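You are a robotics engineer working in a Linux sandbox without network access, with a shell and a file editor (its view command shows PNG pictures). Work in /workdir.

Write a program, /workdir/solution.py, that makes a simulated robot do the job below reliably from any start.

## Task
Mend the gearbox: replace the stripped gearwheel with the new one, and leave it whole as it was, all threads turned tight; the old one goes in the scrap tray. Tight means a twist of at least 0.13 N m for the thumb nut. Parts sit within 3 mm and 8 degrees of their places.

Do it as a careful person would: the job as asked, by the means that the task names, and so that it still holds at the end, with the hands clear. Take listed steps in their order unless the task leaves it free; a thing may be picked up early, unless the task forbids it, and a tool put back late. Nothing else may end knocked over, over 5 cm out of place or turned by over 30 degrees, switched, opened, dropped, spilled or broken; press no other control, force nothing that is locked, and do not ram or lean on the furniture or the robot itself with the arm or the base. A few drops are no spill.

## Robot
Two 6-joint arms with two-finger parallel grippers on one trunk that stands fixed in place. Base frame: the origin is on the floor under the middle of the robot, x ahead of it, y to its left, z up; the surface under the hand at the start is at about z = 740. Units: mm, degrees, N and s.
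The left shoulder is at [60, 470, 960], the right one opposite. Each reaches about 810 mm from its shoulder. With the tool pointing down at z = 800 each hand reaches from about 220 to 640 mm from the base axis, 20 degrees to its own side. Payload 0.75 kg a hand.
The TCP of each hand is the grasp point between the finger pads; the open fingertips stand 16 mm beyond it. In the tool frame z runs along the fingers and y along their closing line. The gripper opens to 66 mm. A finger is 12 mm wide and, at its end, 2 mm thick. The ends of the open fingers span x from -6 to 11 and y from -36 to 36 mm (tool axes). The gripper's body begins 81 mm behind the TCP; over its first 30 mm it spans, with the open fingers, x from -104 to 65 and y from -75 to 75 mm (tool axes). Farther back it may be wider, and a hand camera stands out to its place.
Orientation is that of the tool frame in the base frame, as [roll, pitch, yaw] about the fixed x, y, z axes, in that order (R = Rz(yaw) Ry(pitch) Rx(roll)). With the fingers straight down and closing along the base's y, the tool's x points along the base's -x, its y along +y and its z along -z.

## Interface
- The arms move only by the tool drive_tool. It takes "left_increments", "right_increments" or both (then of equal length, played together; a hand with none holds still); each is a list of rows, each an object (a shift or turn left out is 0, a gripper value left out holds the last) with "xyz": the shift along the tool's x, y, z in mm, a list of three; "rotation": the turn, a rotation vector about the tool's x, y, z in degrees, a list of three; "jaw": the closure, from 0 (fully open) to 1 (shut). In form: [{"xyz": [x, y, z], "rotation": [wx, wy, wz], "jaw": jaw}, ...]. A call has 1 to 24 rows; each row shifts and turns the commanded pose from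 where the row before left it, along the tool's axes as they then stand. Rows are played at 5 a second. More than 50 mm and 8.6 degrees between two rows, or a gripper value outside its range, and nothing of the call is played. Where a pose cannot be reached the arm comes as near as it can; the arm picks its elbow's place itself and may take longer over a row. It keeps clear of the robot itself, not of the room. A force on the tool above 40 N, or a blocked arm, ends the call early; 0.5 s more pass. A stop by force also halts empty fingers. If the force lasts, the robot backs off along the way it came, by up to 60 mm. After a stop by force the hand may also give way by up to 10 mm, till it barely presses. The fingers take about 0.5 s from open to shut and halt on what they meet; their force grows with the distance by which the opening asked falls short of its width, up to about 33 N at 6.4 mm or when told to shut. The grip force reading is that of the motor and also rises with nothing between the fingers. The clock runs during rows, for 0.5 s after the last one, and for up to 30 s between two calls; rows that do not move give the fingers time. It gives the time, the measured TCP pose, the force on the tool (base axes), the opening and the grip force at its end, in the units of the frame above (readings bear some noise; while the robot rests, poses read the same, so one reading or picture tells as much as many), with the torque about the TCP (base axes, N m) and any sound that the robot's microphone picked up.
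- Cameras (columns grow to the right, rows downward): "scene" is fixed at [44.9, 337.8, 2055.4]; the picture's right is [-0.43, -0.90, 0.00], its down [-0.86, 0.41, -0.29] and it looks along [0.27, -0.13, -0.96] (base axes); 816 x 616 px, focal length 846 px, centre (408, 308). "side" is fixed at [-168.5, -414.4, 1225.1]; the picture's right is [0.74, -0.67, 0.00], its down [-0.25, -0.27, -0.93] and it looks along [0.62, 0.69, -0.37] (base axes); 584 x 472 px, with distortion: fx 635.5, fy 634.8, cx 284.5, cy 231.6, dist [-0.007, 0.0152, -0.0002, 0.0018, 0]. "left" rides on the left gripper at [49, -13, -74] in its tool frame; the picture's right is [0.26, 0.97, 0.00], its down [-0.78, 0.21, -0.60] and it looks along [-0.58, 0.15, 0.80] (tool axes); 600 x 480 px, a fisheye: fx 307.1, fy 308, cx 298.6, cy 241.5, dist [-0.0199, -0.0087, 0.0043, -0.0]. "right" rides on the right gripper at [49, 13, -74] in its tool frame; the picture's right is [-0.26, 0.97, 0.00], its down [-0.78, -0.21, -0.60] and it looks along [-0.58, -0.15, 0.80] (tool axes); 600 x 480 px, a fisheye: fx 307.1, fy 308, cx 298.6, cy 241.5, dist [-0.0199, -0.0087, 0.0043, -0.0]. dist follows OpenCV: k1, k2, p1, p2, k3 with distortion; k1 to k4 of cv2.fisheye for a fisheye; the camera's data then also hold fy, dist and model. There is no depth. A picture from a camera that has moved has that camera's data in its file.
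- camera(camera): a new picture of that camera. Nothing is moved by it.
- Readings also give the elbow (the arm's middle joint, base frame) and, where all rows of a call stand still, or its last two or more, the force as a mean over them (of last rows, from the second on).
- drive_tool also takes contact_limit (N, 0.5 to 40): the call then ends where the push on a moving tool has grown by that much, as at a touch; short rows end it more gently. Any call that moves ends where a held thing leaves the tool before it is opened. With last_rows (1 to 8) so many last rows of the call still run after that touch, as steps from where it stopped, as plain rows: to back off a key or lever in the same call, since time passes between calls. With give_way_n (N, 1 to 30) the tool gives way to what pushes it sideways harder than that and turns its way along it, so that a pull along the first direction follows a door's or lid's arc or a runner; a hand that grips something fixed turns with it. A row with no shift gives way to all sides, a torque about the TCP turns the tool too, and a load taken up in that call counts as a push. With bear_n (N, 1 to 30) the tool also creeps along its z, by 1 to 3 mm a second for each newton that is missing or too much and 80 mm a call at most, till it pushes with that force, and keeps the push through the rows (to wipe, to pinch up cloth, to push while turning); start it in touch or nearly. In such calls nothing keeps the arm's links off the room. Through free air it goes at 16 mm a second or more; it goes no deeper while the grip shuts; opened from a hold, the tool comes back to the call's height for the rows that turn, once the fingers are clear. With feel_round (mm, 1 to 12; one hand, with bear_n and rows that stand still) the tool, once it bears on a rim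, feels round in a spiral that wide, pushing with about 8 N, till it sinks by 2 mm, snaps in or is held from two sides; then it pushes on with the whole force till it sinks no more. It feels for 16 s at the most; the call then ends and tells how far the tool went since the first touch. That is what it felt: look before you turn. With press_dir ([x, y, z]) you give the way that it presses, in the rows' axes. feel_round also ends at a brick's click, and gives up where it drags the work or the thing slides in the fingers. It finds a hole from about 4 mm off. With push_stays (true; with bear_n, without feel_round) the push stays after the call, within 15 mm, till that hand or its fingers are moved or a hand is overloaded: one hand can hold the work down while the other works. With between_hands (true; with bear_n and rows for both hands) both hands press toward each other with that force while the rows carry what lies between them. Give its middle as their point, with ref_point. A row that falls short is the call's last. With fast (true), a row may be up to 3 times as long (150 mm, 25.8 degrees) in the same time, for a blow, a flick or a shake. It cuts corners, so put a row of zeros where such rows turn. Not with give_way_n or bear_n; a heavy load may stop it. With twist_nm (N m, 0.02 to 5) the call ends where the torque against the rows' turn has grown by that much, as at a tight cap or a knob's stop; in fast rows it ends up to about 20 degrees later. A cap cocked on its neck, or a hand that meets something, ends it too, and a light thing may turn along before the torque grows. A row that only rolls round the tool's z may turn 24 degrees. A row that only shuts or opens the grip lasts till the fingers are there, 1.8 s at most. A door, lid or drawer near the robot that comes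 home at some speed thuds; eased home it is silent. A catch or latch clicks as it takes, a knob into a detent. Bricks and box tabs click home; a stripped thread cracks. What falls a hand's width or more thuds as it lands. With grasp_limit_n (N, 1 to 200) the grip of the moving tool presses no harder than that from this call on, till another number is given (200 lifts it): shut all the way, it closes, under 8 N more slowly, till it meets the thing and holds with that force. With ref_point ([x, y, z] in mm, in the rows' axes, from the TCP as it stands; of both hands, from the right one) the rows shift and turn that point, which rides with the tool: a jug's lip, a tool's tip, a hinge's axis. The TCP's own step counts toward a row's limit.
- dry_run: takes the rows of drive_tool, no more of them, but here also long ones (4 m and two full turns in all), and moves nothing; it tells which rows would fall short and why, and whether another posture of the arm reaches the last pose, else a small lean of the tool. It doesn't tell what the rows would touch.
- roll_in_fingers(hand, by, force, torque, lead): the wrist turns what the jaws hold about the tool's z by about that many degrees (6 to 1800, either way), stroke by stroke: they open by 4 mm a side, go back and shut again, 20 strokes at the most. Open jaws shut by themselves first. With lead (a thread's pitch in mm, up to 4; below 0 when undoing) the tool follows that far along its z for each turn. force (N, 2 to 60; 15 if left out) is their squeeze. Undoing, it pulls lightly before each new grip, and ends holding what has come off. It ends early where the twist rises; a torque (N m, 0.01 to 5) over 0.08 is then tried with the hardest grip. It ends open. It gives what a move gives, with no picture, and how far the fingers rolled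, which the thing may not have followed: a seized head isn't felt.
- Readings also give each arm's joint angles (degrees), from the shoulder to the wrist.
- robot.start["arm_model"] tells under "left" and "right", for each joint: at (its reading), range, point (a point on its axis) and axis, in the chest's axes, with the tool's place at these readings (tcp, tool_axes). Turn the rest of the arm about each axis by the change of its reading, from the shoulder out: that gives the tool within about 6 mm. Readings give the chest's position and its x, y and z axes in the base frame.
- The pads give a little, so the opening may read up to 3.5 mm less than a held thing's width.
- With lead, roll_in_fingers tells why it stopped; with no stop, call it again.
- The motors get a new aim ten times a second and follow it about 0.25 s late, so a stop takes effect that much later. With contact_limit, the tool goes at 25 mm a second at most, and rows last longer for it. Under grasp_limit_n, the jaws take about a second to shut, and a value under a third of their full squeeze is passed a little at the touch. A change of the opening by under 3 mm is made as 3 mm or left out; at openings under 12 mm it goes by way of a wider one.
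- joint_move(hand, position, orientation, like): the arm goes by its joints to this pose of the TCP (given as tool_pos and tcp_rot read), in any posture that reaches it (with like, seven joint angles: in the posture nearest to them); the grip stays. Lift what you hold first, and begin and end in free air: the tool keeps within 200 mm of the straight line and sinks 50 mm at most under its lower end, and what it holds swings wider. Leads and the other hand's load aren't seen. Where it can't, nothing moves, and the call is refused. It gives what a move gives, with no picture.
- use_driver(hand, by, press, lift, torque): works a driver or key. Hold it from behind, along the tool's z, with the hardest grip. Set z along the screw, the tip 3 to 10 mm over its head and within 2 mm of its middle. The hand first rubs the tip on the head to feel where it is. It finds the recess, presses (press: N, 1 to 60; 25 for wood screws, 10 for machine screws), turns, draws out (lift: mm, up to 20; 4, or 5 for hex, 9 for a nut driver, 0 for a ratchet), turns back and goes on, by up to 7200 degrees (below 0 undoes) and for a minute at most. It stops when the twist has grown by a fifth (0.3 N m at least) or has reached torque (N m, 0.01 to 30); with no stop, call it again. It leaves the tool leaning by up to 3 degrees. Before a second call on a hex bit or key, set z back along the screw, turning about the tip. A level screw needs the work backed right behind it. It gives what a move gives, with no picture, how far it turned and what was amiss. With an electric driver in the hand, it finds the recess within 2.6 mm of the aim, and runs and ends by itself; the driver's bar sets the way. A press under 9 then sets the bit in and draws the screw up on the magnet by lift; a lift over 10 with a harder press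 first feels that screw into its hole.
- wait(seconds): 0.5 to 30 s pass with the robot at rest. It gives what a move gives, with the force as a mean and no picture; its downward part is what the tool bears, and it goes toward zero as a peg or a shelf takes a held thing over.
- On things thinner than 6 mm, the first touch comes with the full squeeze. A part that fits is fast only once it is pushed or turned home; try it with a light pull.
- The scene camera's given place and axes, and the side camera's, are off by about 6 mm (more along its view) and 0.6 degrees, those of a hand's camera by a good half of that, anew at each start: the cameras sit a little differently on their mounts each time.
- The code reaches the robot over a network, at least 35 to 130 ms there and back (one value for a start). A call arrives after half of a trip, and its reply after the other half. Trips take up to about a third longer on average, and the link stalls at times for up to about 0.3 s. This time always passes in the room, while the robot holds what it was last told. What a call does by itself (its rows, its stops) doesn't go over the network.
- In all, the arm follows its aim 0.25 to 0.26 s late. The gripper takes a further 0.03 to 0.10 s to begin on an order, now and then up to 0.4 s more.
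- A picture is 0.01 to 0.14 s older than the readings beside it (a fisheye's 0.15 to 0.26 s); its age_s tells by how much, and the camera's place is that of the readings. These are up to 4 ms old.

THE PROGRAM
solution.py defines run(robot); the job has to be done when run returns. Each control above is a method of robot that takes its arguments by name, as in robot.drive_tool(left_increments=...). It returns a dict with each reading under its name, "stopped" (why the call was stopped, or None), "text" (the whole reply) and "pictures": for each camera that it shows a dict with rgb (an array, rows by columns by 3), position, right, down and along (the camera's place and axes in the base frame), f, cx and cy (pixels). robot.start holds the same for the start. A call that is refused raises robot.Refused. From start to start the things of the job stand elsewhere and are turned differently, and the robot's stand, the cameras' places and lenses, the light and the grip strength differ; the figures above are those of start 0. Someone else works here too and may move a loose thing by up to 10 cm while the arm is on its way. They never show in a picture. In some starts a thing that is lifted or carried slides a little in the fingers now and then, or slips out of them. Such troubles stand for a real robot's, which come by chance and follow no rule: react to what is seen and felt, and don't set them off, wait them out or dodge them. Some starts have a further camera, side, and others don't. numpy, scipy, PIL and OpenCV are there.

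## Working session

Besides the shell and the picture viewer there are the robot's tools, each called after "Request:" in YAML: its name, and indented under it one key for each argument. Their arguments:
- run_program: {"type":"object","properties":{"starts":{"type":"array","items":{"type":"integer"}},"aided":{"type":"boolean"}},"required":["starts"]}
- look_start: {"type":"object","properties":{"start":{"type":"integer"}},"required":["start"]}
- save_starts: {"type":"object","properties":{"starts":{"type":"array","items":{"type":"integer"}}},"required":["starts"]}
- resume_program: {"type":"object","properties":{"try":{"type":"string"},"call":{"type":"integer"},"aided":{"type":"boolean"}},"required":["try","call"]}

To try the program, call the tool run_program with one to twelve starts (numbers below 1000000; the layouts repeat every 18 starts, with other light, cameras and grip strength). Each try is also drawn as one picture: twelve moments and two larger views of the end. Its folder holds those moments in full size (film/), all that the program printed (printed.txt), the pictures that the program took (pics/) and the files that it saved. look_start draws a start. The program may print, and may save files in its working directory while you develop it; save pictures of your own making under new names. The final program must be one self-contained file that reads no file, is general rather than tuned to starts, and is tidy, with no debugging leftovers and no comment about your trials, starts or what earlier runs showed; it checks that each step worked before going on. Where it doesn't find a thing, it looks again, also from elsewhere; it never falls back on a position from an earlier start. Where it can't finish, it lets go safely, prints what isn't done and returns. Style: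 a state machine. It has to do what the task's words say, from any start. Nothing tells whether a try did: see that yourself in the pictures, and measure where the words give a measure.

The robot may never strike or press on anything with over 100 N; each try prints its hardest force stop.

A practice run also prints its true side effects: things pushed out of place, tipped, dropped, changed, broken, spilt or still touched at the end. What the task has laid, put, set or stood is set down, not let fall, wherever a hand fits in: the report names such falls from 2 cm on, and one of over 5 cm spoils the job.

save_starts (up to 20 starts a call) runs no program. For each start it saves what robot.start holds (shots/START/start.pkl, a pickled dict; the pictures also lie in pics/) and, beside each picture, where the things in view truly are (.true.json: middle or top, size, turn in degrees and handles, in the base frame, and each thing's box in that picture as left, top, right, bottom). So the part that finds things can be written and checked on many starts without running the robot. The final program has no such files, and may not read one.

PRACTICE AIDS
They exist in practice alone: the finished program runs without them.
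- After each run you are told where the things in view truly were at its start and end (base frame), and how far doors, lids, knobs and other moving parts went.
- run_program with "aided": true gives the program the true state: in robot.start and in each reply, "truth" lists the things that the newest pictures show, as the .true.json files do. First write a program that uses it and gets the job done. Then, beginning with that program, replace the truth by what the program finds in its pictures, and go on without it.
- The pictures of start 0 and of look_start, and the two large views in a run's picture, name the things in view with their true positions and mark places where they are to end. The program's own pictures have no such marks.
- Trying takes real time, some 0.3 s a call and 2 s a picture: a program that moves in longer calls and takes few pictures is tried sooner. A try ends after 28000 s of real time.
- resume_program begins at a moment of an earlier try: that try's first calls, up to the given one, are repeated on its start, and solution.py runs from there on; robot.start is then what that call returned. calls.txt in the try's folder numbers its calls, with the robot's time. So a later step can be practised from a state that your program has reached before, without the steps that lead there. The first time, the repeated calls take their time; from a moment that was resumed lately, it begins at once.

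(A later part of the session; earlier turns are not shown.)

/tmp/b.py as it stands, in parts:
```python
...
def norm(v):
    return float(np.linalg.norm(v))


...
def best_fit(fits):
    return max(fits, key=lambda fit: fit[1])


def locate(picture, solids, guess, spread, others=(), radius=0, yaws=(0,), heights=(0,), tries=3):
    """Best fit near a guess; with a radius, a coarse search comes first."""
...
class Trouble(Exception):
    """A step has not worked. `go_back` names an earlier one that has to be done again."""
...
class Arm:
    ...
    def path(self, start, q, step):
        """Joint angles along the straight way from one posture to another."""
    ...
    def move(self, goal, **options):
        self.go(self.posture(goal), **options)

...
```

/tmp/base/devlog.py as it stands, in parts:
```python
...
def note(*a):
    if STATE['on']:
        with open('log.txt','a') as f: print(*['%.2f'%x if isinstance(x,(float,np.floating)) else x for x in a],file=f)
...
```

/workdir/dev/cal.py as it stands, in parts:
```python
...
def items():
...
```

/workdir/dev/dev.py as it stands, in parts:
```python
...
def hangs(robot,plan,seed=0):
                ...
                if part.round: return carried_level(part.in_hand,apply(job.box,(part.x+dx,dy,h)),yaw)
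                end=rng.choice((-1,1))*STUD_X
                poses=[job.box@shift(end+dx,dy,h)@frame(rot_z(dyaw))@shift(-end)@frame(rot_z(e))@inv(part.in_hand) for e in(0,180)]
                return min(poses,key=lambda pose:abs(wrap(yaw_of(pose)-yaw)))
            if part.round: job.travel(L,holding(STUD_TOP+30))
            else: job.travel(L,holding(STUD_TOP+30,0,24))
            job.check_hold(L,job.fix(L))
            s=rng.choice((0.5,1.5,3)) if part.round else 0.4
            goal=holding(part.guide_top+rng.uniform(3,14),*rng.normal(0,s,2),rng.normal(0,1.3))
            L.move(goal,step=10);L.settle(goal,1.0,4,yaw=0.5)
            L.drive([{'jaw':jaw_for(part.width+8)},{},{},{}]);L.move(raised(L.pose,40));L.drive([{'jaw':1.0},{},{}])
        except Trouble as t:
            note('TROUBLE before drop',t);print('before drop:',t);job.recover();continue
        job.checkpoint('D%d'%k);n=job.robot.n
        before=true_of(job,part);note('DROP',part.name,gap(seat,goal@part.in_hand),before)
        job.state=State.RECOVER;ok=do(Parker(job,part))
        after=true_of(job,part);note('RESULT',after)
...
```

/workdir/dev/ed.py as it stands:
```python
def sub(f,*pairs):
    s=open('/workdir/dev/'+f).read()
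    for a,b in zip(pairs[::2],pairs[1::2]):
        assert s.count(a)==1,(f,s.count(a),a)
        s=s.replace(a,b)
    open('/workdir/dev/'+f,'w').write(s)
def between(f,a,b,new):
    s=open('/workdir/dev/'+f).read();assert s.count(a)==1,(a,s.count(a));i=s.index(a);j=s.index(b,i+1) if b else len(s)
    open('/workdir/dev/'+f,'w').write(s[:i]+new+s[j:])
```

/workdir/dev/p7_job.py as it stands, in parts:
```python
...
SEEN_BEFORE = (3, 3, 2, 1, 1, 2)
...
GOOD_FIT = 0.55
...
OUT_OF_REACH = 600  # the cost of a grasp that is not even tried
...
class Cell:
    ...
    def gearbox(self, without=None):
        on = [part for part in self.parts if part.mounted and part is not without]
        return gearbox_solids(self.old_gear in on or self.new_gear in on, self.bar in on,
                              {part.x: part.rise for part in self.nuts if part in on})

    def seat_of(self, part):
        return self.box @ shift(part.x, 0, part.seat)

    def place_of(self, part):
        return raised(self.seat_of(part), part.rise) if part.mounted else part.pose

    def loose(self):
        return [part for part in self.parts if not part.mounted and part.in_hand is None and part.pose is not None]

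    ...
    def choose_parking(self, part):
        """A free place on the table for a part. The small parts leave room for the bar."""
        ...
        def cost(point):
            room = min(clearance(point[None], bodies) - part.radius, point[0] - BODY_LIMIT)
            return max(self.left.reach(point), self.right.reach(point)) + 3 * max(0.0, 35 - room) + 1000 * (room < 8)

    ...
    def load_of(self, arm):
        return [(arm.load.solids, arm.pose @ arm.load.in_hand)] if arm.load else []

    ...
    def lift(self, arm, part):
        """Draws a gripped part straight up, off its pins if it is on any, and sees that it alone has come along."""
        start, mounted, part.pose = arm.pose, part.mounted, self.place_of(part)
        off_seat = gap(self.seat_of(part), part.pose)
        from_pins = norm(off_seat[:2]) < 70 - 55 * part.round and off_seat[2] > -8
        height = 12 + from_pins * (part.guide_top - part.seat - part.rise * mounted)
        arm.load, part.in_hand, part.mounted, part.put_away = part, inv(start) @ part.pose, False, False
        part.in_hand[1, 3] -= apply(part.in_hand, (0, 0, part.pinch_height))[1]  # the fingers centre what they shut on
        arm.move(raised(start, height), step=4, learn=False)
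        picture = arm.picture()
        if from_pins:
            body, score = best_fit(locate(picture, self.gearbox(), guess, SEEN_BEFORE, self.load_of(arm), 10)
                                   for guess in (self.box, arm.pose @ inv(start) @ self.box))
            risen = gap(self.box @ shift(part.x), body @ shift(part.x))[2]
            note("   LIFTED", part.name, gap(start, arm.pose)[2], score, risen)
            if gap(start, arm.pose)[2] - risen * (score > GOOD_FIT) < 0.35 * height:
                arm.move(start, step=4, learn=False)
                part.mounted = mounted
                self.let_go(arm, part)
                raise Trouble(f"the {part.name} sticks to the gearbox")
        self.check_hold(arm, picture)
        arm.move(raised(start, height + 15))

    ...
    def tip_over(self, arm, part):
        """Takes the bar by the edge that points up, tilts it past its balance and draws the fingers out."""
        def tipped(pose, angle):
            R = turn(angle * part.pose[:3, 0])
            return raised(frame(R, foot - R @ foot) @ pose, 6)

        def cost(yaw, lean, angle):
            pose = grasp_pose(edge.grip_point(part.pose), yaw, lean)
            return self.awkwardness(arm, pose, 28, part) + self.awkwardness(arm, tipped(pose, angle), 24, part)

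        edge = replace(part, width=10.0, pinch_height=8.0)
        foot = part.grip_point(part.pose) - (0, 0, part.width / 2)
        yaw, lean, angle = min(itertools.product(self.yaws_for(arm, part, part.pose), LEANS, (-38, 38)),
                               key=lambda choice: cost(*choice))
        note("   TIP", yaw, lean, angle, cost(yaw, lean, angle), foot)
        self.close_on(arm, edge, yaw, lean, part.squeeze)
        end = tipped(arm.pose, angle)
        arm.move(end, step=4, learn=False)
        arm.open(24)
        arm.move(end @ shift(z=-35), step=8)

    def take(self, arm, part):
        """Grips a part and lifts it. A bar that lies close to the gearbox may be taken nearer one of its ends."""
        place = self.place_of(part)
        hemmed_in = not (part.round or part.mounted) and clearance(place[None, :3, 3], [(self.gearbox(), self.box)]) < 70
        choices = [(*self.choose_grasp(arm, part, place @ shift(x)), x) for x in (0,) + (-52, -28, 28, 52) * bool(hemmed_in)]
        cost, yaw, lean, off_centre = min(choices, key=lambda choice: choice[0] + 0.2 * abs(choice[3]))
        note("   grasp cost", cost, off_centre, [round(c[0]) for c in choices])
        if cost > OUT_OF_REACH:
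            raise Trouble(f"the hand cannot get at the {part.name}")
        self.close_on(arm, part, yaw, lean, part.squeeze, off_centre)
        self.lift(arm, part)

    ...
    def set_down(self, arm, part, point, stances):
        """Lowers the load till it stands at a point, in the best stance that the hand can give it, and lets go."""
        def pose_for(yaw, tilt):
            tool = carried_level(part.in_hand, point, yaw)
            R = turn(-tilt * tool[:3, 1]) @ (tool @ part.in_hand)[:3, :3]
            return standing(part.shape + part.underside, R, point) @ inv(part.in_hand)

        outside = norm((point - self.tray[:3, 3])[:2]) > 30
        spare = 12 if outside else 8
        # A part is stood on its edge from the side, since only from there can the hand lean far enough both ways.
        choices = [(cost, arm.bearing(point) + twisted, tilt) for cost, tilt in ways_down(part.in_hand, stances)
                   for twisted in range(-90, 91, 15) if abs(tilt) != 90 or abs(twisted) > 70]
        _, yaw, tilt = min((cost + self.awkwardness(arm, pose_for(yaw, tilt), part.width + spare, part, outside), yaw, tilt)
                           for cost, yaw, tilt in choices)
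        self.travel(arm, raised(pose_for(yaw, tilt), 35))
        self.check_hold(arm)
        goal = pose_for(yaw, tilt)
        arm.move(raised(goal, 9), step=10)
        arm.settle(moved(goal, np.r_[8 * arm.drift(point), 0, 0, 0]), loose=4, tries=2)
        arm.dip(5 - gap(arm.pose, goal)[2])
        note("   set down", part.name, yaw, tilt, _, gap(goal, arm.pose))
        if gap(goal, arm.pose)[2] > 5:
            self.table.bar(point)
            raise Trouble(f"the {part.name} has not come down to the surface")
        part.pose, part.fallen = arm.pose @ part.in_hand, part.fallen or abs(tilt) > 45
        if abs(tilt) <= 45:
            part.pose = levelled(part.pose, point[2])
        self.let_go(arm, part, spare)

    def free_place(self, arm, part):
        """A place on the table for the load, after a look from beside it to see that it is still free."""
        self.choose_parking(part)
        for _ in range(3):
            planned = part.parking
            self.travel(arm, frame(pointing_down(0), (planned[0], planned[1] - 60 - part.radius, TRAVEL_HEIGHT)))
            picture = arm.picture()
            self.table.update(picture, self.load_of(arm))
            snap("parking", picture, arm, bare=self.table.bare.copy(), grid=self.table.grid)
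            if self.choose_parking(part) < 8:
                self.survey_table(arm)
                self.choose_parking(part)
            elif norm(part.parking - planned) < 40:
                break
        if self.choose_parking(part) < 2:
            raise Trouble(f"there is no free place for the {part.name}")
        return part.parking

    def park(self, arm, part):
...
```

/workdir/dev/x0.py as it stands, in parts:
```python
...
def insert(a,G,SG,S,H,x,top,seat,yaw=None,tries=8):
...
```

View /tmp/a.png

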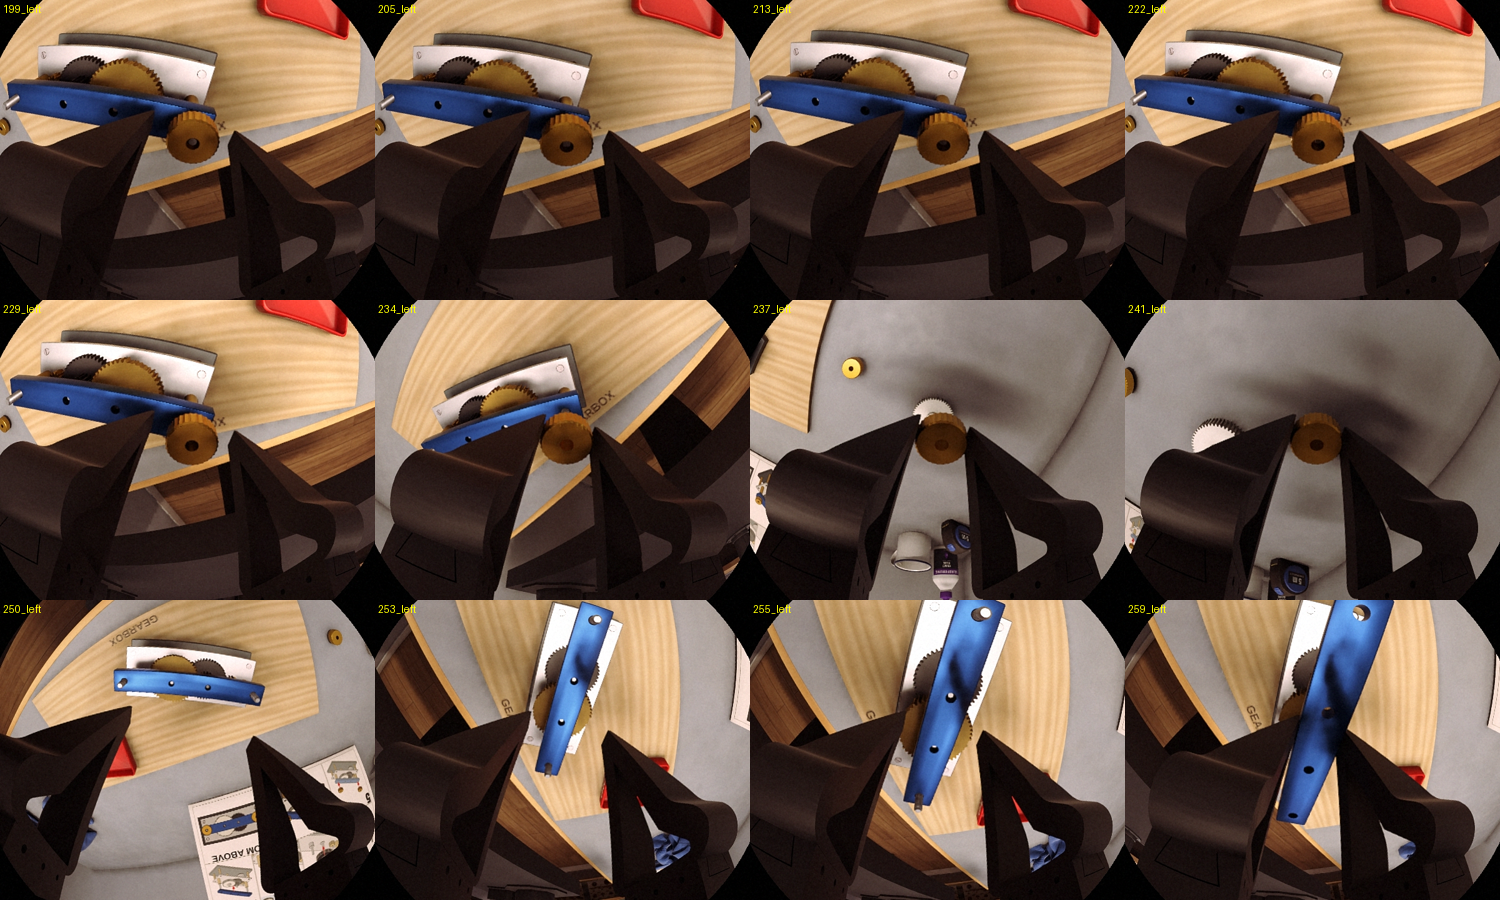

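```bash
cd /workdir/runs; cat 04[4589]_*/log.txt 05[069]_*/log.txt 037_*/log.txt 036_*/log.txt 2>/dev/null | grep -a LIFTED | python -c "
import sys,numpy as np,collections
d=collections.defaultdict(list)
for l in sys.stdin:
    w=l.split();d[' '.join(w[1:-3]).split()[-1]].append([float(x) for x in w[-3:]])
for k,v in d.items():
    v=np.array(v);print(k,len(v));print(' rise',np.sort(v[:,0])[:8],np.percentile(v[:,0],[50,100]));print(' score',np.percentile(v[:,1],[0,5,25,50,100]));print(' risen',np.sort(v[:,2])[-8:])
    print(v[np.argsort(v[:,0])[:5]])
"; for s in 3 5; do echo == $s; grep -a -v -E "^ +(fix|score|find box)|parking" 063_start$s/log.txt | awk '/DROP.*(751|851)/{f=1} f' | cut -c1-200 | head -36; done
```

```text
nut 191
 rise [15.92 16.1  16.6  16.61 16.69 16.95 17.21 17.3 ] [19.1  22.52]
 score [0.72 0.75 0.79 0.81 0.88]
 risen [1.03 1.05 1.05 1.11 1.13 1.24 1.62 2.88]
[[15.92  0.86 -0.77]
 [16.1   0.8   0.92]
 [16.6   0.79  0.19]
 [16.61  0.83 -0.99]
 [16.69  0.77 -0.51]]
bar 92
 rise [32.54 32.72 32.79 32.8  32.81 32.84 32.94 33.11] [34.13 36.3 ]
 score [0.74 0.83 0.87 0.88 0.92]
 risen [0.63 0.64 0.65 0.65 0.68 0.7  0.72 0.78]
[[32.54  0.89  0.3 ]
 [32.72  0.89  0.22]
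 [32.79  0.88  0.57]
 [32.8   0.88  0.65]
 [32.81  0.87 -0.06]]
gearwheel 72
 rise [30.08 30.11 30.2  30.34 31.01 31.26 31.56 31.78] [33.99 36.49]
 score [0.72 0.75 0.78 0.81 0.88]
 risen [0.49 0.54 0.68 0.72 0.88 0.89 1.   1.38]
[[ 3.008e+01  7.800e-01  8.900e-01]
 [ 3.011e+01  7.900e-01 -1.410e+00]
 [ 3.020e+01  7.900e-01  1.000e-02]
 [ 3.034e+01  8.300e-01 -9.000e-01]
 [ 3.101e+01  8.100e-01  1.200e-01]]
== 3
DROP bearing bar [-2.16 -1.65 32.75  0.   -0.   -1.44] [([214.0, 46.0, 751.0], 90)]
== RECOVER call 201 clock 345.90
  TRUE [('gearbox bed', [327.0, 67.0, 799.0], -82.0, 0), ('gearwheel', [460.0, 145.0, 757.0], 149.0, 0), ('bearing bar', [214.0, 46.0, 751.0], -80.0, 90), ('thumb nut', [394.0, 310.0, 747.0], -39.0, 0
   LOST bearing bar [339.15  66.19 896.85]
   height bearing bar 1.29 0.19
== REMOVE_BAR call 208 clock 352.30
   fallen bearing bar [(0.79, array([226.,  47., 757.]), 91), (0.69, array([230.,  51., 772.]), 92), (0.61, array([229.,  58., 773.]), 92)]
   fallen bearing bar [(0.84, array([222.,  47., 751.]), 91), (0.57, array([226.,  53., 764.]), 92), (0.55, array([222.,  54., 754.]), 92)]
   TIP -79.03 0 -38 3402.14 [227.06  48.25 740.  ]
   closer 0.83 [ 2.01 -1.7  -4.62 -2.18 -5.29 -0.47]
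   closer 0.87 [ 0.04 -3.27 -0.62  1.01  1.5   0.27]
   grasp bearing bar -79.03 0 [1.66 0.33 2.17 0.32 0.34 0.02]
  !! 228 389.70 stopped in row 10 (left hand): the force on the tool passed its limit at 42 N (the readings are from after the stop); the commanded pose is now the measured one []
TROUBLE the left arm was stopped: stopped in row 10 (left hand): the force on the tool passed its limit at 42 N (the readings are from after the stop); the commanded pose is now the measured one
== RECOVER call 229 clock 390.50
  TRUE [('gearbox bed', [327.0, 67.0, 799.0], -82.0, 0), ('gearwheel', [460.0, 145.0, 757.0], 149.0, 0), ('bearing bar', [206.0, 27.0, 779.0], -76.0, 61), ('thumb nut', [394.0, 310.0, 747.0], -39.0, 0
== REMOVE_BAR call 235 clock 396.70
   fallen bearing bar [(0.71, array([200.,  20., 784.]), 90), (0.7, array([200.,  19., 770.]), 90), (0.65, array([200.,  19., 753.]), 90)]
   fallen bearing bar [(0.79, array([196.,  22., 740.]), 1), (0.79, array([196.,  22., 740.]), 1), (0.53, array([195.,  28., 750.]), 90)]
   fallen bearing bar [(0.79, array([196.,  22., 740.]), 1), (0.78, array([196.,  22., 740.]), 1), (0.52, array([194.,  25., 749.]), 90)]
   grasp cost 3793.30 0 [3793]
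TROUBLE the hand cannot get at the bearing bar
== RECOVER call 243 clock 415.10
  TRUE [('gearbox bed', [327.0, 67.0, 799.0], -82.0, 0), ('gearwheel', [460.0, 145.0, 757.0], 149.0, 0), ('bearing bar', [183.0, 20.0, 745.0], -72.0, 180), ('thumb nut', [394.0, 310.0, 747.0], -39.0, 
== REMOVE_BAR call 249 clock 423.70
   spot bearing bar 0.79 [  1.4   -2.24   0.33   1.41  -0.8  179.4 ]
   grasp cost 3728.20 0 [3728]
TROUBLE the hand cannot get at the bearing bar
== RECOVER call 260 clock 441.40
  TRUE [('gearbox bed', [327.0, 67.0, 799.0], -82.0, 0), ('gearwheel', [460.0, 145.0, 757.0], 149.0, 0), ('bearing bar', [183.0, 20.0, 745.0], -72.0, 180), ('thumb nut', [394.0, 310.0, 747.0], -39.0, 
== REMOVE_BAR call 265 clock 445.60
   spot bearing bar 0.82 [   0.33    0.05    0.62    1.21    0.92 -179.93]
   grasp cost 3688.44 0 [3688]
TROUBLE the hand cannot get at the bearing bar
== RECOVER call 275 clock 459.10
  TRUE [('gearbox bed', [327.0, 67.0, 799.0], -82.0, 0), ('gearwheel', [460.0, 145.0, 757.0], 149.0, 0), ('bearing bar', [183.0, 20.0, 745.0], -72.0, 180), ('thumb nut', [394.0, 310.0, 747.0], -39.0, 
== 5
DROP bearing bar [  0.64   1.    33.89   0.    -0.   179.59] [([414.0, 67.0, 851.0], 29)]
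== RECOVER call 358 clock 609.10
  TRUE [('gearbox bed', [412.0, 68.0, 799.0], -128.0, 0), ('gearwheel', [489.0, 255.0, 757.0], -156.0, 0), ('bearing bar', [414.0, 67.0, 851.0], 52.0, 29), ('thumb nut', [487.0, 403.0, 747.0], 96.0, 0
   LOST bearing bar [411.12  70.02 899.84]
   height bearing bar 0.51 0.37
== REMOVE_BAR call 367 clock 629.10
   fallen bearing bar [(0.52, array([417.,  81., 837.]), 24), (0.5, array([420.,  79., 839.]), 27), (0.44, array([427.,  83., 833.]), 40)]
   fallen bearing bar [(0.51, array([390.,  88., 798.]), 32), (0.49, array([583.,  83., 792.]), 22), (0.41, array([584.,  50., 779.]), 91)]
   fallen bearing bar [(0.54, array([411.,  73., 844.]), 25), (0.45, array([423.,  87., 841.]), 24), (0.41, array([415.,  69., 819.]), 13)]
   fallen bearing bar [(0.55, array([454.,  24., 772.]), 11), (0.46, array([458.,  16., 763.]), 26), (0.46, array([428.,  51., 805.]), 12)]
   fallen bearing bar [(0.64, array([408.,  69., 825.]), 2), (0.63, array([414.,  77., 824.]), 1), (0.63, array([414.,  77., 824.]), 1)]
   fallen bearing bar [(0.62, array([413.,  73., 843.]), 14), (0.49, array([420.,  83., 839.]), 24), (0.46, array([452., 102., 808.]), 10)]
   fallen bearing bar [(0.75, array([413.,  72., 837.]), 27), (0.66, array([445.,  57., 796.]), 2), (0.64, array([441.,  59., 804.]), 33)]
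   spot new gearwheel 0.84 [-2.21  4.72  5.02  0.84 -0.52 -0.  ]
   fallen bearing bar [(0.62, array([410.,  53., 801.]), 6), (0.62, array([410.,  53., 801.]), 6), (0.57, array([415.,  54., 790.]), 5)]
   fallen bearing bar [(0.64, array([419.,  70., 805.]), 8), (0.63, array([404.,  72., 842.]), 26), (0.63, array([405.,  72., 842.]), 26)]
   fallen bearing bar [(0.84, array([407.,  76., 850.]), 28), (0.56, array([408.,  77., 846.]), 17), (0.55, array([405.,  73., 842.]), 14)]
   grasp cost 231.47 0 [231, 232, 232, 233, 235]
   closer 0.87 [-0.32  1.45 -1.76  0.12  0.73  0.21]
   closer 0.85 [ 0.79 -1.67  1.04  0.1  -0.07 -0.11]
   grasp bearing bar 51.20 0 [-0.38 -0.25  0.37 -0.09 -0.08 -0.09]
   LIFTED bearing bar 34.52 0.81 -0.03
   held 0.82 chg [ 0.36  0.36 -0.28  0.03 -0.15 -0.07] at [ 0.76  2.56 16.64] 22.90
   held 0.86 chg [-0.09 -0.   -0.15 -1.02  0.17 -0.01] at [ 0.67  2.56 16.49] 22.90
   set down bearing bar -16.00 0 17.62 [ 6.77  1.41  7.19 -0.36  0.48  3.22]
TROUBLE the bearing bar has not come down to the surface
== RECOVER call 405 clock 735.10
  TRUE [('gearbox bed', [412.0, 68.0, 799.0], -128.0, 0), ('gearwheel', [489.0, 255.0, 757.0], -156.0, 0), ('bearing bar', [374.0, 385.0, 750.0], -11.0, 0), ('thumb nut', [487.0, 403.0, 747.0], 96.0, 
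== REMOVE_BAR call 409 clock 739.80
   held 0.86 chg [ 0.04  0.11 -0.14 -1.02  0.15  0.03] at [ 0.71  2.67 16.34] 22.90
   set down bearing bar -84.66 0 32.67 [ 4.39  0.28  9.29  0.08 -0.57 -0.03]
TROUBLE the bearing bar has not come down to the surface
== RECOVER call 424 clock 767.30
  TRUE [('gearbox bed', [412.0, 68.0, 799.0], -128.0, 0), ('gearwheel', [489.0, 255.0, 757.0], -156.0, 0), ('bearing bar', [435.0, 500.0, 750.0], -84.0, 1), ('thumb nut', [487.0, 403.0, 747.0], 96.0, 
== REMOVE_BAR call 428 clock 771.80
TROUBLE there is no free place for the bearing bar
```

```bash
cd /workdir/dev; cat > /tmp/e.py <<'EOF'
import sys;sys.path.insert(0,'/workdir/dev')
from ed import *
sub('p7_job.py',
'''        start, mounted, part.pose = arm.pose, part.mounted, self.place_of(part)
        off_seat = gap(self.seat_of(part), part.pose)
        from_pins = norm(off_seat[:2]) < 70 - 55 * part.round and off_seat[2] > -8
''',
'''        start, mounted, from_pins, part.pose = arm.pose, part.mounted, self.over_pins(part), self.place_of(part)
''',
'''            body, score = best_fit(locate(picture, self.gearbox(), guess, SEEN_BEFORE, self.load_of(arm), 10)
''',
'''            body, _ = best_fit(locate(picture, self.gearbox(), guess, SEEN_BEFORE, self.load_of(arm), 10)
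''',
'''                                   for guess in (self.box, arm.pose @ inv(start) @ self.box))
''',
'''                               for guess in (self.box, arm.pose @ inv(start) @ self.box))
''',
'''gap(start, arm.pose)[2], score, risen)
            if gap(start, arm.pose)[2] - risen * (score > GOOD_FIT) < 0.35 * height:
                arm.move(start, step=4, learn=False)
''',
'''gap(start, arm.pose)[2], _, risen)
            if gap(start, arm.pose)[2] - risen < height - 12:
                self.failed_grasps.append(start)
                arm.move(start, step=4, learn=False)
''',
'''    def loose(self):
''',
'''    def over_pins(self, part):
        """Whether a part lies so near its seat that a pin may be in one of its holes."""
        off = gap(self.seat_of(part), self.place_of(part))
        return norm(off[:2]) < (15 if part.round else 70) and off[2] > -8

    def loose(self):
''',
'''        """Grips a part and lifts it. A bar that lies close to the gearbox may be taken nearer one of its ends."""
        place = self.place_of(part)
''',
'''        """Grips a part and lifts it. A bar that lies close to the gearbox may be taken nearer one of its ends.

        One that hangs aslant on a stud is best taken by its lower end; lifted elsewhere, it jams.
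        """
        place = self.place_of(part)
        slope = place[2, 0] * self.over_pins(part)
''',
'''key=lambda choice: choice[0] + 0.2 * abs(choice[3]))
''',
'''key=lambda c: c[0] + 0.2 * abs(c[3]) + 20 * slope * c[3])
''',
'''        note("   TIP", yaw, lean, angle, cost(yaw, lean, angle), foot)
''',
'''        note("   TIP", yaw, lean, angle, cost(yaw, lean, angle), foot)
        if cost(yaw, lean, angle) > 2 * OUT_OF_REACH:
            raise Trouble(f"the hand cannot get at the {part.name}")
''',
'''        if gap(goal, arm.pose)[2] > 5:
''',
'''        if gap(goal, arm.pose)[2] > (11 if part.fallen else 5):
''',
'''        if self.choose_parking(part) < 2:
            raise Trouble(f"there is no free place for the {part.name}")
''',
'''        if self.choose_parking(part) < 2:
            self.table.barred[:] = False
            raise Trouble(f"there is no free place for the {part.name}")
''')
sub('dev.py',"rng.normal(0,1.3))","rng.choice((-1,1))*rng.uniform(0.6,2.0))")
EOF
python /tmp/e.py; python -c "import dev"; grep -a "TIP" ../runs/05[679]_*/log.txt | awk '{print $6}' | sort -n | tr '\n' ' '
cat > /workdir/solution.py <<'EOF'
import sys;sys.path.insert(0,'/workdir/dev')
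import dev
def run(robot): dev.hangs(robot,['bar']*6,1)
EOF
```

```text
34.44 38.16 66.54 78.34 87.20 96.25 106.76 118.66 129.06 130.38 165.52 
```

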